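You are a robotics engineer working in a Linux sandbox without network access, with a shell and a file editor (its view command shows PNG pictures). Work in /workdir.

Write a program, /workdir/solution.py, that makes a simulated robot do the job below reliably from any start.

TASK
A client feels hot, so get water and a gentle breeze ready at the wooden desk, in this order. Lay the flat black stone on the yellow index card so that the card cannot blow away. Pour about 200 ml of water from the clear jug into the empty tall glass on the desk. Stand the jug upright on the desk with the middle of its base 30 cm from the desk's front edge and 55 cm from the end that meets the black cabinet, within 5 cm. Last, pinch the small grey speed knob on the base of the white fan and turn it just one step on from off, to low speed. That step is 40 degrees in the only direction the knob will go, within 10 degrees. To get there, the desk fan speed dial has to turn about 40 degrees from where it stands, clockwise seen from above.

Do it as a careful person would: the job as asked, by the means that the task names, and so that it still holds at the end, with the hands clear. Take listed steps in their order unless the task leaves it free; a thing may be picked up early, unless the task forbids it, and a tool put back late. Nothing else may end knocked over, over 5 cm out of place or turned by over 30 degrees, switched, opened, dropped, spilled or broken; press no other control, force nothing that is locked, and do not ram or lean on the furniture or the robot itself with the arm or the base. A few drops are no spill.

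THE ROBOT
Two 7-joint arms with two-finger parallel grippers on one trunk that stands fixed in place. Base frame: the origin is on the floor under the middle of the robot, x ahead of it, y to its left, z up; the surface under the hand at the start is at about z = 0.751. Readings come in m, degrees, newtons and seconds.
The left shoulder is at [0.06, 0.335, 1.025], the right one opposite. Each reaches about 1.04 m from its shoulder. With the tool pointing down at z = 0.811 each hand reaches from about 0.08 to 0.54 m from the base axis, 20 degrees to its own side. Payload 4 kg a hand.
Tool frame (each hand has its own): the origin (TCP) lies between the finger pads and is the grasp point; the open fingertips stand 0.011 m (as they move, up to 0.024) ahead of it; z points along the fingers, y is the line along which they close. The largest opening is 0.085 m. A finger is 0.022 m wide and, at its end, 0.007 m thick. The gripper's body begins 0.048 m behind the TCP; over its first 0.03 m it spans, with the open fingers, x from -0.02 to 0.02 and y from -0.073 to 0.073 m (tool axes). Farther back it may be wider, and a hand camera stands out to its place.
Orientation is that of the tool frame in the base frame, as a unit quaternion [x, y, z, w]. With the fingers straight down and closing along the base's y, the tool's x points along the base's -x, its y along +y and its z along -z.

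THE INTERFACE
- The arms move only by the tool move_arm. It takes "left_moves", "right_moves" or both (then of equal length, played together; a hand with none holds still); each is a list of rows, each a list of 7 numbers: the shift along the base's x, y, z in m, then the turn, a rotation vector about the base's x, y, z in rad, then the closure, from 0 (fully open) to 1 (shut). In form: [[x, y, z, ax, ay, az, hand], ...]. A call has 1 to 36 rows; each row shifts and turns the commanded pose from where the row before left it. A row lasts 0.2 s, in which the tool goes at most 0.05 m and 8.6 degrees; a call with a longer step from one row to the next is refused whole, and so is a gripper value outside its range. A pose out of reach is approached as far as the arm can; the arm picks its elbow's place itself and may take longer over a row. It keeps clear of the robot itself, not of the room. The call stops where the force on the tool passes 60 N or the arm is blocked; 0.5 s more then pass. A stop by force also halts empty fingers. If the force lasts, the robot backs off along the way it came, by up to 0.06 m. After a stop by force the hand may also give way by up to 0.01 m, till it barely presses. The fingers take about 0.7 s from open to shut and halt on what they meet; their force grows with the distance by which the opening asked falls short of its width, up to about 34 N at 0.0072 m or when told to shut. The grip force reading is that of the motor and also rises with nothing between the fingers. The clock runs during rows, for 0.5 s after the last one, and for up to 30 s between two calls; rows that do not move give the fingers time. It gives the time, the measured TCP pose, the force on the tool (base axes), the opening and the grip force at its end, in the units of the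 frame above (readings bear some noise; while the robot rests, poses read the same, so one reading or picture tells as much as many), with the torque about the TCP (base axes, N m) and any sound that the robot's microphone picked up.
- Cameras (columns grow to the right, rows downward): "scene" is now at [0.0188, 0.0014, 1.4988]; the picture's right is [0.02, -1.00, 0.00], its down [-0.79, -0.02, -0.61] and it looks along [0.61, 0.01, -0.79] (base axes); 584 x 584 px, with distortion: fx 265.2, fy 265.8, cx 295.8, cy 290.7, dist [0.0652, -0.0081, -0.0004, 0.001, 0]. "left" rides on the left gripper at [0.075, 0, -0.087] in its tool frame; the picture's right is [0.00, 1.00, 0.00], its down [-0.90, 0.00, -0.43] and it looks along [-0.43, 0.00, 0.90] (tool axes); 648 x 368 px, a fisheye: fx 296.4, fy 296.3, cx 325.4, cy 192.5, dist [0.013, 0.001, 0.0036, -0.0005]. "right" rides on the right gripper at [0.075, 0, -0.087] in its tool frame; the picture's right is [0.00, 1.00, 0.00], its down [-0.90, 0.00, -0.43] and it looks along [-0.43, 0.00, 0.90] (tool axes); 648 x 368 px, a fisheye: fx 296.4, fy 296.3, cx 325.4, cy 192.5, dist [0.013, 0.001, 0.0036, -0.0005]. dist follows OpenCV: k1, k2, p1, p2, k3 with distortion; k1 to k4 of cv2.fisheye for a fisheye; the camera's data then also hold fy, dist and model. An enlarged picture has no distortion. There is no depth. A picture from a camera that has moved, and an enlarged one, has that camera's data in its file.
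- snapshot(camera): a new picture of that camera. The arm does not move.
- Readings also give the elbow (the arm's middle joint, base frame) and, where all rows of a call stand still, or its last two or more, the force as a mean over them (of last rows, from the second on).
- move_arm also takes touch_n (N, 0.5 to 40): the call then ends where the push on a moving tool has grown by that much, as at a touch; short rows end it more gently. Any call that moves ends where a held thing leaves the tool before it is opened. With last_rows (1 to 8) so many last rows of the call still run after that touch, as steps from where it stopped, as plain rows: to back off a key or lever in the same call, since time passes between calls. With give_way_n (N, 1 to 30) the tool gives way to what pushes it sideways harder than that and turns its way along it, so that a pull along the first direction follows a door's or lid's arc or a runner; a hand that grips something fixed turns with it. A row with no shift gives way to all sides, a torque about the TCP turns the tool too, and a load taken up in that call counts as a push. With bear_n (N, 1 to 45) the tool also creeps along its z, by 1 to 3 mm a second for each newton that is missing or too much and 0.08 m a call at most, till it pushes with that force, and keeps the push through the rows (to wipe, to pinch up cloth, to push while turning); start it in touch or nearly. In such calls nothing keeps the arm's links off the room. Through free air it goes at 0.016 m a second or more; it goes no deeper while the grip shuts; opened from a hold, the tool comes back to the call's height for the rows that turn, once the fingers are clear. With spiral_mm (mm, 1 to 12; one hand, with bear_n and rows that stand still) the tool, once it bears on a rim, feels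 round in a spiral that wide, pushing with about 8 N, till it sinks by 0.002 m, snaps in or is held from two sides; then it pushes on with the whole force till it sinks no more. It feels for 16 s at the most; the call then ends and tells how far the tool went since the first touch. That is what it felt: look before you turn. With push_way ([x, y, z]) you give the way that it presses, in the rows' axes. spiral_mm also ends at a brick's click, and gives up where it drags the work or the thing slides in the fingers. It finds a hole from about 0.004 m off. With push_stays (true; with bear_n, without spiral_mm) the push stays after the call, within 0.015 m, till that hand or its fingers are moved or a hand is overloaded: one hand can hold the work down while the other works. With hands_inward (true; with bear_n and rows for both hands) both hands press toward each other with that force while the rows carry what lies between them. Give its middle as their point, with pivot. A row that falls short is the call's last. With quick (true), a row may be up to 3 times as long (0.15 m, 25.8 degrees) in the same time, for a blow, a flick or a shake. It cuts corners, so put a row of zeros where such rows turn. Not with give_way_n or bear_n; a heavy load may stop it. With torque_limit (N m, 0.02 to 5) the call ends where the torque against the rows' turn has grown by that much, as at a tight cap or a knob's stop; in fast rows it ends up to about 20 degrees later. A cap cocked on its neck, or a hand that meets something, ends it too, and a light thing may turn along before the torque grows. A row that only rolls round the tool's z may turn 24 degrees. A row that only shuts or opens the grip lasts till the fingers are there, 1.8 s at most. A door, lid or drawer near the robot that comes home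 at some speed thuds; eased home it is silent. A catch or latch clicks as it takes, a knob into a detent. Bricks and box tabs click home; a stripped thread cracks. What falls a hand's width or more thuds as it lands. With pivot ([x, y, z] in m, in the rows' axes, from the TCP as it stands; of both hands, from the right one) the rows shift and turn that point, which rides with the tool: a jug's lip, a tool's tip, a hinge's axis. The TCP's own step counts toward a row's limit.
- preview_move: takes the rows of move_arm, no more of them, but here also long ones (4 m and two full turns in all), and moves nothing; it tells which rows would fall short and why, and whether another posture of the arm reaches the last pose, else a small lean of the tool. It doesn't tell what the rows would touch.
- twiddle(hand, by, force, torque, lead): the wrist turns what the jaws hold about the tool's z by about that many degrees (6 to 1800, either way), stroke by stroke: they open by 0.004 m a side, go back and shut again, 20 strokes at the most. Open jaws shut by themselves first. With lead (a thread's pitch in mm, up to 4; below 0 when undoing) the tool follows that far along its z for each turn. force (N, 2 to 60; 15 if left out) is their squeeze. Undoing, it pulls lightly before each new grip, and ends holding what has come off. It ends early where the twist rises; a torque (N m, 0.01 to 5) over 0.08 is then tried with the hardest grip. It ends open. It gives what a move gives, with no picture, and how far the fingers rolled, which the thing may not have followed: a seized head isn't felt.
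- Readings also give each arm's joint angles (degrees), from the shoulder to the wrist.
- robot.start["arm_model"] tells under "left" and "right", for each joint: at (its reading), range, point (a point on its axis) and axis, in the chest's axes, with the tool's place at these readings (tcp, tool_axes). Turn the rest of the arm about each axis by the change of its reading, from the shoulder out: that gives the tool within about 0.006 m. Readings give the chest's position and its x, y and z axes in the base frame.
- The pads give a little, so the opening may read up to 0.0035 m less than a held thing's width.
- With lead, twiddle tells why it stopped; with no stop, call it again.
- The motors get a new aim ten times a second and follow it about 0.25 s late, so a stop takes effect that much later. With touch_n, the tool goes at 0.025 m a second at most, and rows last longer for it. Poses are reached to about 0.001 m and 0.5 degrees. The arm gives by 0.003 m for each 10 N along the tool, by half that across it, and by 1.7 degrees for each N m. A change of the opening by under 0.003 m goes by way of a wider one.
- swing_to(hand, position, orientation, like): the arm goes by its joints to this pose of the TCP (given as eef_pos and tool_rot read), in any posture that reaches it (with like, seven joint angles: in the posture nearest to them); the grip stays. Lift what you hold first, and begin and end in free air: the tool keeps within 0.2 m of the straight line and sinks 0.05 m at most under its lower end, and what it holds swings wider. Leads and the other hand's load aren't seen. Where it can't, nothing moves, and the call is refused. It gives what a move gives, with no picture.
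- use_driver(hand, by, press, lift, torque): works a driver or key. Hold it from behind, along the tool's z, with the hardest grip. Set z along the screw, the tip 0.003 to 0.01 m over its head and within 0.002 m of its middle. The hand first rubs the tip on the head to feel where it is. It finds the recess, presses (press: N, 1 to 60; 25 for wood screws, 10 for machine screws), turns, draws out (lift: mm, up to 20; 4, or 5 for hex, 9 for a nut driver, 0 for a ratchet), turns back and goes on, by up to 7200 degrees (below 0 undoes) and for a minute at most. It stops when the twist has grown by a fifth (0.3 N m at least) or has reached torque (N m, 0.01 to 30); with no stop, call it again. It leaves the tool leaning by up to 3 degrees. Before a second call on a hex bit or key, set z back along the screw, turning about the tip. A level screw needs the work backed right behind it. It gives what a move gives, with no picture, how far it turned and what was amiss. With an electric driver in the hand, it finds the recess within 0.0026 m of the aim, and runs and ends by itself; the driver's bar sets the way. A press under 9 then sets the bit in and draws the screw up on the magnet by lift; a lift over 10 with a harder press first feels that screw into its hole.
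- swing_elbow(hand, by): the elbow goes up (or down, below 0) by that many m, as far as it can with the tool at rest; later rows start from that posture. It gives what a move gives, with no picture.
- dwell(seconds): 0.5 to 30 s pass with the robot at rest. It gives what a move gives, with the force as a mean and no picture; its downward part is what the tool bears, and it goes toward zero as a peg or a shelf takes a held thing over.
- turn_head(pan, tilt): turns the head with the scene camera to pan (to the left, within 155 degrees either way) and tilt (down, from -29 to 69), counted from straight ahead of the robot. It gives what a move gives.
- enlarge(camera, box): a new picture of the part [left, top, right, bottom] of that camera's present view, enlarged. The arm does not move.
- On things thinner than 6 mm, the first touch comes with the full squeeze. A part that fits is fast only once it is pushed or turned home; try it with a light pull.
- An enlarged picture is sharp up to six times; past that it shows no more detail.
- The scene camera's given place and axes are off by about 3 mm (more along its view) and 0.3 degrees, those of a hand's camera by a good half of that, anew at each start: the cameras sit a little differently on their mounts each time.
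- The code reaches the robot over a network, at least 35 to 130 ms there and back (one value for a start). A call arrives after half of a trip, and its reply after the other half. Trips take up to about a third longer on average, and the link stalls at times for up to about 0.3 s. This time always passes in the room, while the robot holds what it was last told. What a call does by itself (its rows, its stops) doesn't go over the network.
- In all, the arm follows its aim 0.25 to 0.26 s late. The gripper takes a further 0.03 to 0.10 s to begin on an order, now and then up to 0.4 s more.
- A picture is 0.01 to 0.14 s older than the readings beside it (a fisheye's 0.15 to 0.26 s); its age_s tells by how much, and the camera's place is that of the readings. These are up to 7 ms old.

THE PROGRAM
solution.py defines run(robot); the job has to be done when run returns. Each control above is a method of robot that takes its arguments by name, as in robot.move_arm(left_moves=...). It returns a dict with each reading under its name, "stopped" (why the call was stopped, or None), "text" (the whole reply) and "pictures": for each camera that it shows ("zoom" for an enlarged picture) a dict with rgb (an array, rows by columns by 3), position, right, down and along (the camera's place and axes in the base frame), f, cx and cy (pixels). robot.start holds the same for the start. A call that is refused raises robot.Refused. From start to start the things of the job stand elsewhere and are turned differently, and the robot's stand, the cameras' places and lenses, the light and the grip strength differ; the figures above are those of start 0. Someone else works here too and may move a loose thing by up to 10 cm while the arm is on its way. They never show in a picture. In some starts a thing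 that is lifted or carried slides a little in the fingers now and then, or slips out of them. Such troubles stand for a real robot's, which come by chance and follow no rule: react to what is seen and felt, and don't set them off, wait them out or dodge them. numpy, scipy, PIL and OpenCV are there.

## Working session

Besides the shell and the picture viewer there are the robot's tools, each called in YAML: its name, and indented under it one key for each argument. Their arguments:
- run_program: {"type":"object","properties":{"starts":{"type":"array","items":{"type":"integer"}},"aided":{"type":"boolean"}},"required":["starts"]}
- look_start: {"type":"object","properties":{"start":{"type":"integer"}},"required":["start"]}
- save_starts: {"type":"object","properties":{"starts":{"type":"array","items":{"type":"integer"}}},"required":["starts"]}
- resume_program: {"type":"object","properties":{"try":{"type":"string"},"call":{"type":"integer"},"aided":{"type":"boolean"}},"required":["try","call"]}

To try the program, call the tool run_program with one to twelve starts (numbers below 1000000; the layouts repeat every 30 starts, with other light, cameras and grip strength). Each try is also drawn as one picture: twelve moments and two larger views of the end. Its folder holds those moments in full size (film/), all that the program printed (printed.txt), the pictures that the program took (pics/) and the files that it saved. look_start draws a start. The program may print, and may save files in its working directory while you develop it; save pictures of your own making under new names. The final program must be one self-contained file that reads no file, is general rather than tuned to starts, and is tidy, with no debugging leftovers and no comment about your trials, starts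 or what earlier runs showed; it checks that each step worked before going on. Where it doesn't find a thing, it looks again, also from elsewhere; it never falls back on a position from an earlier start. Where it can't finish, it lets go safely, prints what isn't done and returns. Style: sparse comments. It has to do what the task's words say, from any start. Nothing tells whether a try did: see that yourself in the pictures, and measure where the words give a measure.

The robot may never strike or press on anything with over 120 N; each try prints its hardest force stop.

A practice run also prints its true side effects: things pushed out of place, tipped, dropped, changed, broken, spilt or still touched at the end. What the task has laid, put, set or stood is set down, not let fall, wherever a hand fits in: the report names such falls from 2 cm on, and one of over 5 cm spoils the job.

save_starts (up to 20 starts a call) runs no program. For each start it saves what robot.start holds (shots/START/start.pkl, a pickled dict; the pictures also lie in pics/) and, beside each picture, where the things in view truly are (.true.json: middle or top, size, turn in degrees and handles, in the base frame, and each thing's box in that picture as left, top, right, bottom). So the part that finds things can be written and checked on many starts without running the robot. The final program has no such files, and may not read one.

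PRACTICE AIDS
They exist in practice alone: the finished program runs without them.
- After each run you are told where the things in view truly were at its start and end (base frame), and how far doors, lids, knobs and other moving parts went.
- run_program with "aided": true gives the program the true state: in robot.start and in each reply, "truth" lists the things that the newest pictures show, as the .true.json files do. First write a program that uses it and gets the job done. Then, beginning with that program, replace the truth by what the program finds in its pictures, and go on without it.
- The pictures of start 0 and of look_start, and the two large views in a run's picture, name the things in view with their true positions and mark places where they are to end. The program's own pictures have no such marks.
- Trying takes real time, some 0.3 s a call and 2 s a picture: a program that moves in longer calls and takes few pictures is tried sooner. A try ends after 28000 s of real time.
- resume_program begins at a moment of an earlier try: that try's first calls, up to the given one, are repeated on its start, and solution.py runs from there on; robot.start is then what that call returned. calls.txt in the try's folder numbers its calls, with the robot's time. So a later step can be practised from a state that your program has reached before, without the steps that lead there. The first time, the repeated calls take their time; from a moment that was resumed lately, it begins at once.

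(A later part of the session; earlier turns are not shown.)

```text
truly, at the end (base frame, m): spa stone middle [0.566, -0.014, 0.764], turned -168.0 degrees; index card middle [0.578, 0.013, 0.752], turned -111.0 degrees; water jug middle [0.562, 0.081, 0.858], turned -1.0 degrees; tall glass middle [0.411, -0.213, 0.83], turned -83.0 degrees; desk top [0.77, 0.297, 0.751], turned -90.0 degrees; desk fan speed dial middle [0.815, -0.26, 0.798], turned to 43.6 degrees (shut 0.0, open 120.0)
truly, parts that move: desk fan speed dial turns from 0 (shut) to 120 (open) degrees: 0 at the start, 0 to 43.6 on the way, 43.6 at the end; metronome weight slides from -30 (shut) to 28 (open) mm: -0 at the start, -0 to -0 on the way, -0 at the end; metronome catch slides from 0 (shut) to 28 (open) mm: 28 at the start, 28 to 28 on the way, 28 at the end; metronome rod turns from -34 (shut) to 34 (open) degrees: -0 at the start, -0 to -0 on the way, -0 at the end; winding key turns from 0 (shut) to 360 (open) degrees: 0 at the start, 0 to 0 on the way, 0 at the end; desk fan vanes turns from 0 (shut) to 180 (open) degrees: 0 at the start, 0 to 20201.2 on the way, 20201.2 at the end; dial turns from 0 (shut) to 355 (open) degrees: 0 at the start, 0 to 0 on the way, 0 at the end; rating slider slides from 0 (shut) to 200 (open) mm: 140 at the start, 140 to 140 on the way, 140 at the end
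 17. -3.]
[121] set the jug down 0.52 price 0.38 [ 0.    0.    0.    0.37  0.    0.    0.   -0.  ] rise=0.00 height=0.04 target [0.52  0.177] -160
[125]   held scene 0.58 tilt 0 -> 2 foot [-6.  3. -1.]
[148]   see jug scene 0.92 [0.5293 0.1778] -160.0
[149]   see glass scene 0.91 [ 0.4101 -0.2057] 0.0
[149] pour 0.27 price 0.07 [0.   0.   0.   0.43 0.   0.   0.   0.12] heading=-150.00 rise=0.10 height=0.04 drag [0. 0.]
[153]   see jug left 0.61 [0.5272 0.172 ] -160.7
[161] pour 0.14 price 0.05 [0.   0.   0.   0.28 0.   0.   0.   0.12] heading=-150.00 rise=0.10 height=0.04
[163]   see glass scene 0.88 [ 0.41   -0.2058] 0.0
[166]   see glass scene 0.9 [ 0.4099 -0.2057] 0.0
[166]   held scene 0.89 tilt 57 -> 58 foot [ 1.  6. -1.]
[170]   see glass scene 0.8 [ 0.4101 -0.2057] 0.0
[170]   held scene 0.85 tilt 60 -> 60 foot [-2.  1. -1.]
[173]   see glass scene 0.81 [ 0.4099 -0.2056] 0.0
[173]   held scene 0.82 tilt 62 -> 63 foot [ 3. -2. -0.]
[176]   see glass scene 0.8 [ 0.4101 -0.2057] 0.0
[176]   held scene 0.78 tilt 65 -> 64 foot [-8.  5.  0.]
[179]   see glass scene 0.82 [ 0.4099 -0.2056] 0.0
[179]   held scene 0.79 tilt 67 -> 68 foot [10. -5.  1.]
[182]   see glass scene 0.75 [ 0.4098 -0.2056] 0.0
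[182]   held scene 0.78 tilt 70 -> 70 foot [-2. -0. -2.]
[185]   see glass scene 0.73 [ 0.4098 -0.2055] 0.0
[185]   held scene 0.79 tilt 71 -> 70 foot [-1. -0. -1.]
Poured about 199 ml.
[199]   held scene 0.95 tilt 25 -> 21 foot [-9. -2.  4.]
[199] set the jug down 0.42 price 0.05 [0.   0.   0.   0.31 0.   0.   0.   0.52] rise=0.10 height=0.04 target [0.537 0.087] -180
[202]   held scene 0.76 tilt 0 -> 8 foot [ 14.  14. -10.]
[202] set the jug down 0.12 price 0.02 [ 0.    0.    0.    0.31  0.    0.    0.   -0.  ] rise=0.10 height=0.04 target [0.537 0.087] -180
solution.py:60: RuntimeWarning: invalid value encountered in arccos
  return np.degrees(np.arccos(pose[2, 2]))
[205]   held scene 0.71 tilt nan -> 3 foot [ 7.  4. -3.]
[228]   see jug scene 0.84 [0.5357 0.0897] 179.2
[229]   see fan scene 0.74 [ 0.8802 -0.2534] 0.0
[230]   see knob scene 0.67 [ 0.8096 -0.2521] 0.0
[230]   see mark scene 0.71 [ 0.8241 -0.2535] -1.5
[230] reach the fan's knob 0.22 price 0.06 [ 0.   0.   0.   0.4  0.   0.   0.  -0. ] heading=0.00 rise=0.00
[236]   see knob right 0.66 [ 0.8133 -0.2636] 0.0
[246]   see fan scene 0.74 [ 0.8802 -0.2535] 0.0
[247]   see knob scene 0.67 [ 0.8099 -0.2519] 0.0
[247]   see mark scene 0.71 [ 0.8218 -0.2602] 138.7
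All done.
cpu 108.64651119 clock 561.7

start 72: the program ran to its end; ended at 511 s after 213 calls; force stops 0; side effects: none; picture: runs/012_start72/film.png
truly, at the start (base frame, m): spa stone middle [0.355, 0.35, 0.761], turned -94.0 degrees; index card middle [0.633, 0.212, 0.752], turned -48.0 degrees; water jug middle [0.587, 0.017, 0.856], turned 138.0 degrees; tall glass middle [0.384, -0.369, 0.83], turned 74.0 degrees; desk top [0.72, 0.297, 0.751], turned -90.0 degrees; desk fan speed dial middle [0.765, -0.26, 0.798], turned to 0.0 degrees (shut 0.0, open 120.0); tissue middle [0.56, -0.335, 0.805]; desk fan vanes middle [0.793, -0.26, 1.016], turned to 0.0 degrees (shut 0.0, open 180.0); open tissue box middle [0.555, -0.335, 0.786], turned -87.0 degrees; glass coaster middle [0.54, -0.15, 0.755], turned -90.0 degrees; metronome weight middle [0.782, 0.27, 0.898], slid to -0.0 (shut -0.03, open 0.028)
truly, at the end (base frame, m): spa stone middle [0.634, 0.217, 0.763], turned 143.0 degrees; index card middle [0.633, 0.212, 0.752], turned -48.0 degrees; water jug middle [0.524, 0.053, 0.856], turned 21.0 degrees; tall glass middle [0.384, -0.369, 0.83], turned 74.0 degrees; desk top [0.72, 0.297, 0.751], turned -90.0 degrees; desk fan speed dial middle [0.765, -0.26, 0.798], turned to 42.2 degrees (shut 0.0, open 120.0)
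truly, parts that move: desk fan speed dial turns from 0 (shut) to 120 (open) degrees: 0 at the start, 0 to 42.2 on the way, 42.2 at the end; desk fan vanes turns from 0 (shut) to 180 (open) degrees: 0 at the start, 0 to 22983.2 on the way, 22983.2 at the end; metronome weight slides from -30 (shut) to 28 (open) mm: -0 at the start, -0 to -0 on the way, -0 at the end; rating slider slides from 0 (shut) to 200 (open) mm: 140 at the start, 140 to 140 on the way, 140 at the end; red tapping pad slides from 0 (shut) to 6 (open) mm: -0 at the start, -0 to -0 on the way, -0 at the end; zero button slides from 0 (shut) to 6 (open) mm: -0 at the start, -0 to -0 on the way, -0 at the end; metronome catch slides from 0 (shut) to 28 (open) mm: 28 at the start, 28 to 28 on the way, 28 at the end; metronome rod turns from -34 (shut) to 34 (open) degrees: -0 at the start, -0 to -0 on the way, -0 at the end
  -2.]
[110]   see jug scene 0.89 [0.5739 0.0425] -141.0
[111]   see glass scene 0.52 [ 0.3824 -0.3714] 0.0
[111] pour 1.16 price 0.56 [0.   0.   0.   0.4  0.   0.44 0.   0.49] heading=-150.00 rise=0.10 height=0.12 drag [0. 0.]
[115]   see jug left 0.64 [0.5789 0.0424] -138.7
[123] pour 0.66 price 0.12 [0.   0.   0.   0.3  0.   0.45 0.   0.49] heading=-150.00 rise=0.10 height=0.12
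[125]   see glass scene 0.51 [ 0.3824 -0.3714] 0.0
[128]   see glass scene 0.51 [ 0.3824 -0.3715] 0.0
[128]   held scene 0.54 tilt 57 -> 56 foot [-1. -6. -4.]
[132]   see glass scene 0.52 [ 0.3826 -0.3713] 0.0
[132]   held scene 0.58 tilt 58 -> 61 foot [ 6. -2.  0.]
[135]   see glass scene 0.53 [ 0.3824 -0.3715] 0.0
[135]   held scene 0.64 tilt 63 -> 62 foot [-0. -2. -3.]
[138]   see glass scene 0.53 [ 0.3823 -0.3715] 0.0
[138]   held scene 0.64 tilt 65 -> 64 foot [-0. -1. -4.]
[141]   see glass scene 0.54 [ 0.3823 -0.3716] 0.0
[141]   held scene 0.65 tilt 66 -> 67 foot [ 2. -1. -1.]
[144]   see glass scene 0.47 [ 0.3823 -0.3714] 0.0
[144]   held scene 0.60 tilt 69 -> 69 foot [-1. -1. -2.]
[147]   see glass scene 0.42 [ 0.3823 -0.3713] 0.0
[147]   held scene 0.59 tilt 71 -> 71 foot [ 0. -0.  1.]
[150]   see glass scene 0.39 [ 0.382  -0.3713] 0.0
[150]   held scene 0.60 tilt 73 -> 73 foot [ 2. -3. -3.]
Poured about 192 ml.
[164]   held scene 0.48 tilt 25 -> 16 foot [-14.  -3.   8.]
[164] set the jug down 0.15 price 0.07 [0.   0.   0.   0.11 0.24 0.   0.   0.05] rise=0.10 height=0.12 target [0.5   0.042] -140
[167]   held scene 0.88 tilt 0 -> 8 foot [  8.  22. -12.]
[167] set the jug down 0.1 price 0.05 [ 0.    0.    0.    0.21  0.    0.    0.   -0.  ] rise=0.10 height=0.12 target [0.5   0.042] -160
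[170]   held scene 0.78 tilt nan -> 6 foot [ 9. 13. -4.]
[170] set the jug down 0.08 price 0.03 [ 0.    0.    0.    0.22  0.    0.    0.   -0.  ] rise=0.10 height=0.12 target [0.5   0.042] -160
[173]   held scene 0.71 tilt 0 -> 2 foot [-4.  8.  2.]
[194]   see jug scene 0.89 [0.4985 0.0446] -160.6
[195]   see fan scene 0.72 [ 0.8289 -0.2629] 0.0
[196]   see knob scene 0.68 [ 0.7595 -0.2612] 0.0
[196]   see mark scene 0.68 [ 0.7737 -0.2629] -1.4
[196] reach the fan's knob 0.22 price 0.06 [ 0.   0.   0.   0.4  0.   0.   0.  -0. ] heading=0.00 rise=0.00
[202]   see knob right 0.59 [ 0.7637 -0.2589] 0.0
[212]   see fan scene 0.72 [ 0.8291 -0.2628] 0.0
[213]   see knob scene 0.67 [ 0.7594 -0.261 ] 0.0
[213]   see mark scene 0.66 [ 0.7712 -0.2693] 138.6
All done.
cpu 91.958411214 clock 510.3

start 62: the program ran to its end; ended at 514 s after 226 calls; force stops 0; side effects: none; picture: runs/012_start62/film.png
truly, at the start (base frame, m): spa stone middle [0.38, 0.057, 0.761], turned 9.0 degrees; index card middle [0.726, 0.174, 0.752], turned -83.0 degrees; water jug middle [0.764, -0.048, 0.856], turned -179.0 degrees; tall glass middle [0.293, -0.137, 0.83], turned -34.0 degrees; desk top [0.77, 0.247, 0.751], turned -90.0 degrees; desk fan speed dial middle [0.815, -0.31, 0.798], turned to 0.0 degrees (shut 0.0, open 120.0)
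truly, at the end (base frame, m): spa stone middle [0.727, 0.176, 0.763], turned 46.0 degrees; index card middle [0.727, 0.173, 0.752], turned -83.0 degrees; water jug middle [0.566, 0.016, 0.856], turned 42.0 degrees; tall glass middle [0.293, -0.137, 0.83], turned -34.0 degrees; desk top [0.77, 0.247, 0.751], turned -90.0 degrees; desk fan speed dial middle [0.815, -0.31, 0.798], turned to 42.8 degrees (shut 0.0, open 120.0)
truly, parts that move: desk fan speed dial turns from 0 (shut) to 120 (open) degrees: 0 at the start, 0 to 42.8 on the way, 42.8 at the end; rating slider slides from 0 (shut) to 200 (open) mm: 140 at the start, 140 to 140 on the way, 140 at the end; metronome catch slides from 0 (shut) to 28 (open) mm: 28 at the start, 28 to 28 on the way, 28 at the end; metronome rod turns from -34 (shut) to 34 (open) degrees: -0 at the start, -0 to -0 on the way, -0 at the end; metronome weight slides from -30 (shut) to 28 (open) mm: -0 at the start, -0 to -0 on the way, -0 at the end; winding key turns from 0 (shut) to 360 (open) degrees: 0 at the start, 0 to 0 on the way, 0 at the end; dial turns from 0 (shut) to 355 (open) degrees: 0 at the start, 0 to 0 on the way, 0 at the end; desk fan vanes turns from 0 (shut) to 180 (open) degrees: 0 at the start, 0 to 19467.8 on the way, 19467.8 at the end
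et the jug down 0.38 price 0.34 [ 0.    0.    0.    0.18  0.    0.    0.   -0.  ] rise=0.00 height=0.04 target [ 0.64  -0.008] -60
[103]   held scene 0.68 tilt 0 -> 1 foot [-2.  2. -0.]
[128]   see jug scene 0.81 [ 0.6601 -0.0095] -60.2
[129]   see glass scene 0.93 [ 0.2928 -0.1401] 0.0
[129] pour 0.6 price 0.17 [ 0.    0.    0.    0.36  0.    0.15  0.53 -0.  ] heading=-180.00 rise=0.10 height=0.04 drag [0. 0.]
[133]   see jug left 0.63 [ 0.658  -0.0056] -15.5
[141] pour 0.22 price 0.13 [0.   0.   0.   0.28 0.   0.09 0.   0.  ] heading=-180.00 rise=0.10 height=0.04
[144]   see glass scene 0.91 [ 0.2928 -0.1401] 0.0
[147]   see glass scene 0.89 [ 0.2929 -0.1399] 0.0
[147]   held scene 0.94 tilt 57 -> 57 foot [-3. -2. -1.]
[151]   see glass scene 0.78 [ 0.293 -0.14 ] 0.0
[151]   held scene 0.93 tilt 59 -> 59 foot [0. 1. 1.]
[154]   see glass scene 0.79 [ 0.293 -0.14 ] 0.0
[154]   held scene 0.94 tilt 62 -> 62 foot [1. 1. 0.]
[157]   see glass scene 0.78 [ 0.2927 -0.1399] 0.0
[157]   held scene 0.93 tilt 64 -> 64 foot [-1. -1. -0.]
[160]   see glass scene 0.74 [ 0.2929 -0.1398] 0.0
[160]   held scene 0.89 tilt 67 -> 67 foot [-2. -0. -1.]
[163]   see glass scene 0.77 [ 0.293 -0.14 ] 0.0
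[163]   held scene 0.88 tilt 69 -> 69 foot [1. 1. 0.]
[166]   see glass scene 0.75 [ 0.2929 -0.1399] 0.0
[166]   held scene 0.91 tilt 71 -> 70 foot [-1. -1.  0.]
Poured about 199 ml.
[178]   held scene 0.93 tilt 25 -> 19 foot [-15.   5.   3.]
[178] set the jug down 0.19 price 0.05 [ 0.    0.06  0.    0.34  0.    0.14  0.   -0.  ] rise=0.10 height=0.04 target [ 0.55  -0.008] -140
solution.py:60: RuntimeWarning: invalid value encountered in arccos
  return np.degrees(np.arccos(pose[2, 2]))
[181]   held scene 0.94 tilt nan -> 6 foot [  8.  10. -11.]
[181] set the jug down 0.15 price 0.04 [ 0.    0.    0.    0.34  0.    0.    0.   -0.  ] rise=0.10 height=0.04 target [ 0.55  -0.008] -140
[184]   held scene 0.93 tilt 0 -> 2 foot [ 3.  2. -4.]
[207]   see jug scene 0.94 [ 0.55   -0.0032] -139.3
[208]   see fan scene 0.73 [ 0.8853 -0.3169] 0.0
[209]   see knob scene 0.62 [ 0.8151 -0.3152] 0.0
[209]   see mark scene 0.73 [ 0.8299 -0.3161] -1.5
[209] reach the fan's knob 0.22 price 0.06 [ 0.   0.   0.   0.4  0.   0.   0.  -0. ] heading=0.00 rise=0.00
[215]   see knob right 0.68 [ 0.8121 -0.3123] 0.0
[225]   see fan scene 0.73 [ 0.8852 -0.3168] 0.0
[226]   see knob scene 0.64 [ 0.8154 -0.3153] 0.0
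[226]   see mark scene 0.75 [ 0.8273 -0.3228] 139.1
All done.
cpu 101.406139747 clock 513.8

start 41: the program ran to its end; ended at 399 s after 178 calls; force stops 0; side effects: none; picture: runs/012_start41/film.png
truly, at the start (base frame, m): spa stone middle [0.373, 0.341, 0.761], turned 147.0 degrees; index card middle [0.609, 0.166, 0.752], turned -178.0 degrees; water jug middle [0.968, 0.071, 0.856], turned -15.0 degrees; tall glass middle [0.431, -0.177, 0.83], turned 12.0 degrees; desk top [0.77, 0.297, 0.751], turned -90.0 degrees; desk fan speed dial middle [0.815, -0.26, 0.798], turned to 0.0 degrees (shut 0.0, open 120.0)
truly, at the end (base frame, m): spa stone middle [0.609, 0.165, 0.763], turned 115.0 degrees; index card middle [0.609, 0.166, 0.752], turned -178.0 degrees; water jug middle [0.572, 0.063, 0.856], turned 40.0 degrees; tall glass middle [0.431, -0.177, 0.83], turned 12.0 degrees; desk top [0.77, 0.297, 0.751], turned -90.0 degrees; desk fan speed dial middle [0.815, -0.26, 0.798], turned to 42.0 degrees (shut 0.0, open 120.0)
truly, parts that move: desk fan speed dial turns from 0 (shut) to 120 (open) degrees: 0 at the start, 0 to 42.1 on the way, 42 at the end; rating slider slides from 0 (shut) to 200 (open) mm: 140 at the start, 140 to 140 on the way, 140 at the end; red tapping pad slides from 0 (shut) to 6 (open) mm: -0 at the start, -0 to -0 on the way, -0 at the end; zero button slides from 0 (shut) to 6 (open) mm: -0 at the start, -0 to -0 on the way, -0 at the end; metronome catch slides from 0 (shut) to 28 (open) mm: 28 at the start, 28 to 28 on the way, 28 at the end; metronome rod turns from -34 (shut) to 34 (open) degrees: -0 at the start, -0 to -0 on the way, -0 at the end; winding key turns from 0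 (shut) to 360 (open) degrees: 0 at the start, 0 to 0 on the way, 0 at the end; dial turns from 0 (shut) to 355 (open) degrees: 0 at the start, 0 to 0 on the way, 0 at the end
 -0.1792] 0.0
[52] move the jug 1.4 price 0.97 [0.   0.   0.   0.41 0.   0.51 0.   0.02] rise=0.00 height=0.04 drag [-0.178  0.065] target [ 0.645 -0.018] -160
[56]   see jug left 0.73 [0.9452 0.0761] 166.0
[65]   held jug not seen scene
[65] set the jug down 0.68 price 0.32 [ 0.    0.    0.    0.23  0.    0.56  0.03 -0.  ] rise=0.00 height=0.04 target [ 0.645 -0.018] -160
[69]   held scene 0.54 tilt 0 -> 6 foot [ 25. -16.  -0.]
[69] set the jug down 0.58 price 0.4 [ 0.    0.    0.    0.21  0.    0.36  0.02 -0.  ] rise=0.00 height=0.04 target [ 0.465 -0.018] 160
[73]   held jug not seen scene
[90]   see jug scene 0.92 [ 0.4726 -0.016 ] 157.8
[91]   see glass scene 0.89 [ 0.4316 -0.1792] 0.0
[91] pour 0.28 price 0.08 [ 0.    0.    0.    0.44  0.    0.    0.12 -0.  ] heading=-160.00 rise=0.10 height=0.04 drag [0. 0.]
[95]   see jug left 0.68 [ 0.4731 -0.0137] 160.4
[103] pour 0.09 price 0.04 [0.   0.   0.   0.21 0.   0.   0.   0.  ] heading=-160.00 rise=0.10 height=0.04
[105]   see glass scene 0.85 [ 0.4316 -0.1792] 0.0
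[108]   see glass scene 0.87 [ 0.4317 -0.1792] 0.0
[108]   held scene 0.88 tilt 57 -> 61 foot [ 7. -2.  2.]
[112]   see glass scene 0.83 [ 0.4316 -0.1792] 0.0
[112]   held scene 0.83 tilt 63 -> 63 foot [-1.  1.  1.]
[115]   see glass scene 0.8 [ 0.4316 -0.1792] 0.0
[115]   held scene 0.81 tilt 66 -> 64 foot [-5.  3. -1.]
[118]   see glass scene 0.81 [ 0.4315 -0.1792] 0.0
[118]   held scene 0.80 tilt 67 -> 67 foot [ 2. -2.  0.]
[121]   see glass scene 0.75 [ 0.4314 -0.1792] 0.0
[121]   held scene 0.80 tilt 70 -> 71 foot [ 5. -5.  3.]
[124]   see glass scene 0.75 [ 0.4315 -0.1792] 0.0
[124]   held scene 0.82 tilt 71 -> 71 foot [-2.  2. -1.]
Poured about 190 ml.
[138]   held scene 0.88 tilt 25 -> 17 foot [-19.  -6.   3.]
[138] set the jug down 0.05 price 0.04 [ 0.    0.    0.    0.08  0.    0.    0.   -0.  ] rise=0.10 height=0.04 target [0.555 0.042] -140
[141]   held scene 0.89 tilt 0 -> 2 foot [ 5.  2. -6.]
[159]   see jug scene 0.86 [0.5529 0.0428] -143.0
[160]   see fan scene 0.72 [ 0.8819 -0.2654] 0.0
[161]   see knob scene 0.7 [ 0.8112 -0.2632] 0.0
[161]   see mark scene 0.66 [ 0.8247 -0.2649] -2.4
[161] reach the fan's knob 0.22 price 0.06 [ 0.   0.   0.   0.4  0.   0.   0.  -0. ] heading=0.00 rise=0.00
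[167]   see knob right 0.6 [ 0.8139 -0.2602] 0.0
[177]   see fan scene 0.72 [ 0.8817 -0.2655] 0.0
[178]   see knob scene 0.69 [ 0.8112 -0.2632] 0.0
[178]   see mark scene 0.66 [ 0.8224 -0.2713] 138.7
All done.
cpu 65.981149397 clock 399.1

start 66: the program ran to its end; ended at 479 s after 203 calls; force stops 0; side effects: none; picture: runs/012_start66/film.png
truly, at the start (base frame, m): spa stone middle [0.366, -0.026, 0.761], turned 146.0 degrees; index card middle [0.598, 0.009, 0.752], turned -95.0 degrees; water jug middle [0.944, 0.061, 0.856], turned 8.0 degrees; tall glass middle [0.298, -0.194, 0.83], turned -74.0 degrees; desk top [0.77, 0.297, 0.751], turned -90.0 degrees; desk fan speed dial middle [0.815, -0.26, 0.798], turned to 0.0 degrees (shut 0.0, open 120.0); tissue middle [0.61, -0.335, 0.805]; open tissue box middle [0.605, -0.335, 0.786], turned -87.0 degrees
truly, at the end (base frame, m): spa stone middle [0.628, -0.029, 0.763], turned -139.0 degrees; index card middle [0.632, -0.001, 0.752], turned -95.0 degrees; water jug middle [0.546, 0.065, 0.856], turned 39.0 degrees; tall glass middle [0.298, -0.194, 0.83], turned -74.0 degrees; desk top [0.77, 0.297, 0.751], turned -90.0 degrees; desk fan speed dial middle [0.815, -0.26, 0.798], turned to 43.5 degrees (shut 0.0, open 120.0)
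truly, parts that move: desk fan speed dial turns from 0 (shut) to 120 (open) degrees: 0 at the start, 0 to 43.5 on the way, 43.5 at the end; metronome weight slides from -30 (shut) to 28 (open) mm: -0 at the start, -0 to -0 on the way, -0 at the end; metronome catch slides from 0 (shut) to 28 (open) mm: 28 at the start, 28 to 28 on the way, 28 at the end; winding key turns from 0 (shut) to 360 (open) degrees: 0 at the start, 0 to 0 on the way, 0 at the end; metronome rod turns from -34 (shut) to 34 (open) degrees: -0 at the start, -0 to -0 on the way, -0 at the end; desk fan vanes turns from 0 (shut) to 180 (open) degrees: 0 at the start, 0 to 18456 on the way, 18456 at the end; rating slider slides from 0 (shut) to 200 (open) mm: 140 at the start, 140 to 140 on the way, 140 at the end; dial turns from 0 (shut) to 355 (open) degrees: 0 at the start, 0 to 0 on the way, 0 at the end
ce 1.0 [ 0.    0.    0.    0.37  0.    0.08  0.02 -0.  ] rise=0.00 height=0.04 drag [-0.194  0.071] target [0.64  0.172] -140
[83]   see jug left 0.8 [0.9207 0.0605] -172.9
[92]   held scene 0.52 tilt 0 -> 4 foot [ 8.  1. -3.]
[92] set the jug down 0.43 price 0.39 [ 0.    0.    0.    0.19  0.    0.03  0.   -0.  ] rise=0.00 height=0.04 target [0.58  0.172] -180
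[96]   held scene 0.59 tilt 0 -> 2 foot [ 5. -5.  0.]
[113]   see jug scene 0.8 [0.5764 0.18  ] -177.8
[114]   see glass scene 0.97 [ 0.2962 -0.1906] 0.0
[114] pour 0.27 price 0.08 [ 0.    0.    0.    0.44  0.    0.    0.   -0.  ] heading=-170.00 rise=0.10 height=0.04 drag [0. 0.]
[118]   see jug left 0.74 [0.583 0.177] -178.0
[126] pour 0.11 price 0.05 [0.   0.   0.   0.24 0.   0.   0.   0.  ] heading=-170.00 rise=0.10 height=0.04
[128]   see glass scene 0.95 [ 0.2963 -0.1905] 0.0
[131]   see glass scene 0.94 [ 0.2962 -0.1906] 0.0
[131]   held scene 0.94 tilt 57 -> 59 foot [ 2. -0. -0.]
[135]   see glass scene 0.81 [ 0.2967 -0.1907] 0.0
[135]   held scene 0.93 tilt 62 -> 62 foot [ 0. -1.  0.]
[138]   see glass scene 0.81 [ 0.2965 -0.1906] 0.0
[138]   held scene 0.90 tilt 64 -> 64 foot [-0. -2. -0.]
[141]   see glass scene 0.8 [ 0.2964 -0.1906] 0.0
[141]   held scene 0.87 tilt 67 -> 67 foot [ 0.  1. -0.]
[144]   see glass scene 0.8 [ 0.2966 -0.1905] 0.0
[144]   held scene 0.89 tilt 69 -> 69 foot [-2.  1. -1.]
[147]   see glass scene 0.8 [ 0.2963 -0.1906] 0.0
[147]   held scene 0.88 tilt 70 -> 70 foot [-0.  2.  0.]
Poured about 192 ml.
[161]   held scene 0.92 tilt 25 -> 16 foot [-22.  -2.   8.]
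[161] set the jug down 0.05 price 0.04 [ 0.    0.    0.    0.09  0.    0.    0.   -0.  ] rise=0.10 height=0.04 target [0.527 0.052] -140
[164]   held scene 0.93 tilt 0 -> 5 foot [ 6. 11. -7.]
[164] set the jug down 0.04 price 0.03 [ 0.   0.   0.   0.1  0.   0.   0.  -0. ] rise=0.10 height=0.04 target [0.527 0.052] -140
[167]   held scene 0.92 tilt 0 -> 1 foot [ 3.  2. -1.]
[184]   see jug scene 0.95 [0.5244 0.0531] -143.1
[185]   see fan scene 0.71 [ 0.8795 -0.2538] 0.0
[186]   see knob scene 0.67 [ 0.8086 -0.2532] 0.0
[186]   see mark scene 0.67 [ 0.8228 -0.2547] -0.7
[186] reach the fan's knob 0.22 price 0.06 [ 0.   0.   0.   0.4  0.   0.   0.  -0. ] heading=0.00 rise=0.00
[192]   see knob right 0.67 [ 0.8127 -0.2617] 0.0
[202]   see fan scene 0.71 [ 0.8793 -0.2538] 0.0
[203]   see knob scene 0.67 [ 0.8088 -0.2529] 0.0
[203]   see mark scene 0.67 [ 0.8203 -0.2612] 137.6
All done.
cpu 72.815796724 clock 478.6

start 34: the program ran to its end; ended at 586 s after 234 calls; force stops 0; side effects: none; picture: runs/012_start34/film.png
truly, at the start (base frame, m): spa stone middle [0.337, 0.251, 0.761], turned -172.0 degrees; index card middle [0.57, -0.018, 0.752], turned -82.0 degrees; water jug middle [0.928, 0.061, 0.856], turned -19.0 degrees; tall glass middle [0.401, -0.326, 0.83], turned -117.0 degrees; desk top [0.72, 0.247, 0.751], turned -90.0 degrees; desk fan speed dial middle [0.765, -0.31, 0.798], turned to 0.0 degrees (shut 0.0, open 120.0)
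truly, at the end (base frame, m): spa stone middle [0.591, -0.051, 0.763], turned -113.0 degrees; index card middle [0.587, -0.023, 0.752], turned -82.0 degrees; water jug middle [0.505, 0.012, 0.856], turned 21.0 degrees; tall glass middle [0.401, -0.326, 0.83], turned -117.0 degrees; desk top [0.72, 0.247, 0.751], turned -90.0 degrees; desk fan speed dial middle [0.765, -0.31, 0.798], turned to 43.4 degrees (shut 0.0, open 120.0)
truly, parts that move: desk fan speed dial turns from 0 (shut) to 120 (open) degrees: 0 at the start, 0 to 43.4 on the way, 43.4 at the end; metronome weight slides from -30 (shut) to 28 (open) mm: -0 at the start, -0 to -0 on the way, -0 at the end; metronome catch slides from 0 (shut) to 28 (open) mm: 28 at the start, 28 to 28 on the way, 28 at the end; winding key turns from 0 (shut) to 360 (open) degrees: 0 at the start, 0 to 0 on the way, 0 at the end; metronome rod turns from -34 (shut) to 34 (open) degrees: -0 at the start, -0 to -0 on the way, -0 at the end; desk fan vanes turns from 0 (shut) to 180 (open) degrees: 0 at the start, 0 to 18936.6 on the way, 18936.6 at the end; rating slider slides from 0 (shut) to 200 (open) mm: 140 at the start, 140 to 140 on the way, 140 at the end; red tapping pad slides from 0 (shut) to 6 (open) mm: -0 at the start, -0 to -0 on the way, -0 at the end
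rag [-0.231  0.   ] target [0.59  0.182] -120
[98]   see jug left 0.84 [0.9059 0.0713] 160.5
[107]   held jug not seen scene
[107] set the jug down 1.1 price 1.03 [ 0.    0.24  0.02  0.09  0.    0.    0.   -0.  ] rise=0.00 height=0.04 target [0.53  0.182] -180
[111]   held jug not seen scene
[134]   see jug scene 0.75 [0.5329 0.1676] 178.4
[135]   see glass scene 0.95 [ 0.3991 -0.3208] 0.0
[135] pour 0.98 price 0.52 [0.   0.   0.   0.44 0.   0.02 0.46 0.22] heading=-150.00 rise=0.10 height=0.12 drag [0. 0.]
[139]   see jug left 0.69 [0.5402 0.1662] 178.4
[147] pour 0.23 price 0.09 [0.   0.   0.   0.29 0.   0.03 0.   0.22] heading=-150.00 rise=0.10 height=0.12
[149]   see glass scene 0.94 [ 0.3993 -0.3206] 0.0
[152]   see glass scene 0.94 [ 0.3993 -0.3208] 0.0
[152]   held scene 0.70 tilt 57 -> 57 foot [-5.  8. -9.]
[156]   see glass scene 0.94 [ 0.399  -0.3208] 0.0
[156]   held scene 0.73 tilt 59 -> 59 foot [ 3. -4. -2.]
[159]   see glass scene 0.95 [ 0.3989 -0.3208] 0.0
[159]   held scene 0.69 tilt 62 -> 61 foot [-2. -2. -2.]
[162]   see glass scene 0.94 [ 0.3993 -0.3208] 0.0
[162]   held scene 0.68 tilt 64 -> 63 foot [ 1. -0. -1.]
[165]   see glass scene 0.92 [ 0.3992 -0.3209] 0.0
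[165]   held scene 0.65 tilt 66 -> 66 foot [ 0. -1. -0.]
[168]   see glass scene 0.88 [ 0.3992 -0.3207] 0.0
[168]   held scene 0.59 tilt 68 -> 70 foot [ 3. -3.  4.]
[171]   see glass scene 0.83 [ 0.399  -0.3207] 0.0
[171]   held scene 0.60 tilt 71 -> 71 foot [-3.  1.  2.]
Poured about 197 ml.
[185]   held scene 0.67 tilt 25 -> 18 foot [-20.  -3.   7.]
[185] set the jug down 0.08 price 0.06 [ 0.    0.    0.    0.14  0.    0.    0.   -0.  ] rise=0.10 height=0.12 target [0.477 0.002] -160
[188]   held scene 0.88 tilt 0 -> 8 foot [ 18.  12. -14.]
[188] set the jug down 0.06 price 0.04 [ 0.    0.    0.    0.16  0.    0.    0.   -0.  ] rise=0.10 height=0.12 target [0.477 0.002] -160
[191]   held scene 0.86 tilt 0 -> 1 foot [ 4.  4. -3.]
[215]   see jug scene 0.95 [0.4788 0.0052] -160.1
[216]   see fan scene 0.71 [ 0.8258 -0.3055] 0.0
[217]   see knob scene 0.65 [ 0.7568 -0.3037] 0.0
[217]   see mark scene 0.69 [ 0.7701 -0.3047] -1.2
[217] reach the fan's knob 0.23 price 0.06 [ 0.    0.    0.    0.4   0.    0.    0.13 -0.  ] heading=0.00 rise=0.00
[223]   see knob right 0.63 [ 0.7625 -0.3107] 0.0
[233]   see fan scene 0.71 [ 0.8256 -0.3054] 0.0
[234]   see knob scene 0.66 [ 0.7571 -0.3043] 0.0
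[234]   see mark scene 0.68 [ 0.7677 -0.3114] 136.8
All done.
cpu 116.142780652 clock 585.5

start 38: the program ran to its end; ended at 536 s after 230 calls; force stops 0; side effects: none; picture: runs/012_start38/film.png
truly, at the start (base frame, m): spa stone middle [0.329, 0.258, 0.761], turned -39.0 degrees; index card middle [0.553, 0.237, 0.752], turned 158.0 degrees; water jug middle [0.815, 0.054, 0.856], turned 102.0 degrees; tall glass middle [0.299, 0.009, 0.83], turned 78.0 degrees; desk top [0.72, 0.347, 0.751], turned -90.0 degrees; desk fan speed dial middle [0.765, -0.21, 0.798], turned to 0.0 degrees (shut 0.0, open 120.0); tissue middle [0.56, -0.285, 0.805]; desk fan vanes middle [0.793, -0.21, 1.016], turned to 0.0 degrees (shut 0.0, open 180.0); glass coaster middle [0.54, -0.1, 0.755], turned -90.0 degrees; open tissue box middle [0.555, -0.285, 0.786], turned -87.0 degrees
truly, at the end (base frame, m): spa stone middle [0.554, 0.237, 0.763], turned 72.0 degrees; index card middle [0.553, 0.237, 0.752], turned 158.0 degrees; water jug middle [0.519, 0.119, 0.856], turned 42.0 degrees; tall glass middle [0.299, 0.009, 0.83], turned 78.0 degrees; desk top [0.72, 0.347, 0.751], turned -90.0 degrees; desk fan speed dial middle [0.765, -0.21, 0.798], turned to 43.2 degrees (shut 0.0, open 120.0)
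truly, parts that move: desk fan speed dial turns from 0 (shut) to 120 (open) degrees: 0 at the start, 0 to 43.2 on the way, 43.2 at the end; desk fan vanes turns from 0 (shut) to 180 (open) degrees: 0 at the start, 0 to 19265.4 on the way, 19265.4 at the end; rating slider slides from 0 (shut) to 200 (open) mm: 140 at the start, 140 to 140 on the way, 140 at the end; metronome catch slides from 0 (shut) to 28 (open) mm: 28 at the start, 28 to 28 on the way, 28 at the end; metronome rod turns from -34 (shut) to 34 (open) degrees: -0 at the start, -0 to -0 on the way, -0 at the end; metronome weight slides from -30 (shut) to 28 (open) mm: -0 at the start, -0 to -0 on the way, -0 at the end; winding key turns from 0 (shut) to 360 (open) degrees: 0 at the start, 0 to 0 on the way, 0 at the end; dial turns from 0 (shut) to 355 (open) degrees: 0 at the start, 0 to 0 on the way, 0 at the end
.   -0.  ] rise=0.00 height=0.04 target [0.71  0.102] -60
[110]   held scene 0.54 tilt 0 -> 1 foot [ 2. -4.  1.]
[130]   see jug scene 0.73 [0.7058 0.0934] -62.3
[131]   see glass scene 0.99 [0.2957 0.0124] 0.0
[131] pour 0.3 price 0.17 [ 0.    0.    0.    0.36  0.    0.    0.05 -0.  ] heading=-190.00 rise=0.10 height=0.04 drag [0. 0.]
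[135]   see jug left 0.54 [0.7078 0.0924] -66.1
[143] pour 0.22 price 0.13 [0.  0.  0.  0.3 0.  0.  0.  0. ] heading=-190.00 rise=0.10 height=0.04
[146]   see glass scene 0.98 [0.2958 0.0127] 0.0
[149]   see glass scene 0.96 [0.2958 0.0128] 0.0
[149]   held scene 0.97 tilt 57 -> 55 foot [-8.  5. -4.]
[153]   see glass scene 0.87 [0.2952 0.0127] 0.0
[153]   held scene 0.97 tilt 57 -> 57 foot [-1.  3. -1.]
[156]   see glass scene 0.87 [0.2963 0.012 ] 0.0
[156]   held scene 0.97 tilt 60 -> 59 foot [-0.  1. -1.]
[159]   see glass scene 0.89 [0.2962 0.0119] 0.0
[159]   held scene 0.97 tilt 62 -> 61 foot [-0.  1. -1.]
[162]   see glass scene 0.88 [0.2962 0.0125] 0.0
[162]   held scene 0.97 tilt 64 -> 64 foot [ 0.  1. -1.]
[165]   see glass scene 0.89 [0.2963 0.0124] 0.0
[165]   held scene 0.96 tilt 66 -> 66 foot [ 0. -1. -0.]
[168]   see glass scene 0.86 [0.2955 0.0125] 0.0
[168]   held scene 0.92 tilt 69 -> 68 foot [-1. -0. -1.]
[171]   see glass scene 0.82 [0.2957 0.0121] 0.0
[171]   held scene 0.92 tilt 71 -> 71 foot [-0. -0.  0.]
[174]   see glass scene 0.81 [0.2959 0.0125] 0.0
[174]   held scene 0.92 tilt 71 -> 71 foot [-0. -1.  0.]
Poured about 196 ml.
[184]   held scene 0.88 tilt 25 -> 21 foot [-9.  3. -2.]
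[184] set the jug down 0.17 price 0.05 [ 0.    0.    0.    0.34  0.    0.    0.   -0.  ] rise=0.10 height=0.04 target [0.5   0.102] -140
[187]   held scene 0.93 tilt 0 -> 8 foot [  6.  22. -15.]
[187] set the jug down 0.15 price 0.04 [ 0.    0.01  0.    0.34  0.    0.    0.   -0.  ] rise=0.10 height=0.04 target [0.5   0.102] -140
[190]   held scene 0.95 tilt 0 -> 3 foot [ 2.  9. -3.]
[211]   see jug scene 0.98 [0.498 0.106] -140.0
[212]   see fan scene 0.75 [ 0.827  -0.2085] 0.0
[213]   see knob scene 0.68 [ 0.7562 -0.2065] 0.0
[213]   see mark scene 0.77 [ 0.7714 -0.2076] -0.1
[213] reach the fan's knob 0.21 price 0.06 [ 0.   0.   0.   0.4  0.   0.   0.  -0. ] heading=0.00 rise=0.00
[219]   see knob right 0.69 [ 0.7653 -0.2115] 0.0
[229]   see fan scene 0.75 [ 0.8269 -0.2085] 0.0
[230]   see knob scene 0.68 [ 0.7562 -0.2065] 0.0
[230]   see mark scene 0.77 [ 0.7686 -0.2144] 139.0
All done.
cpu 100.284239693 clock 535.1
```

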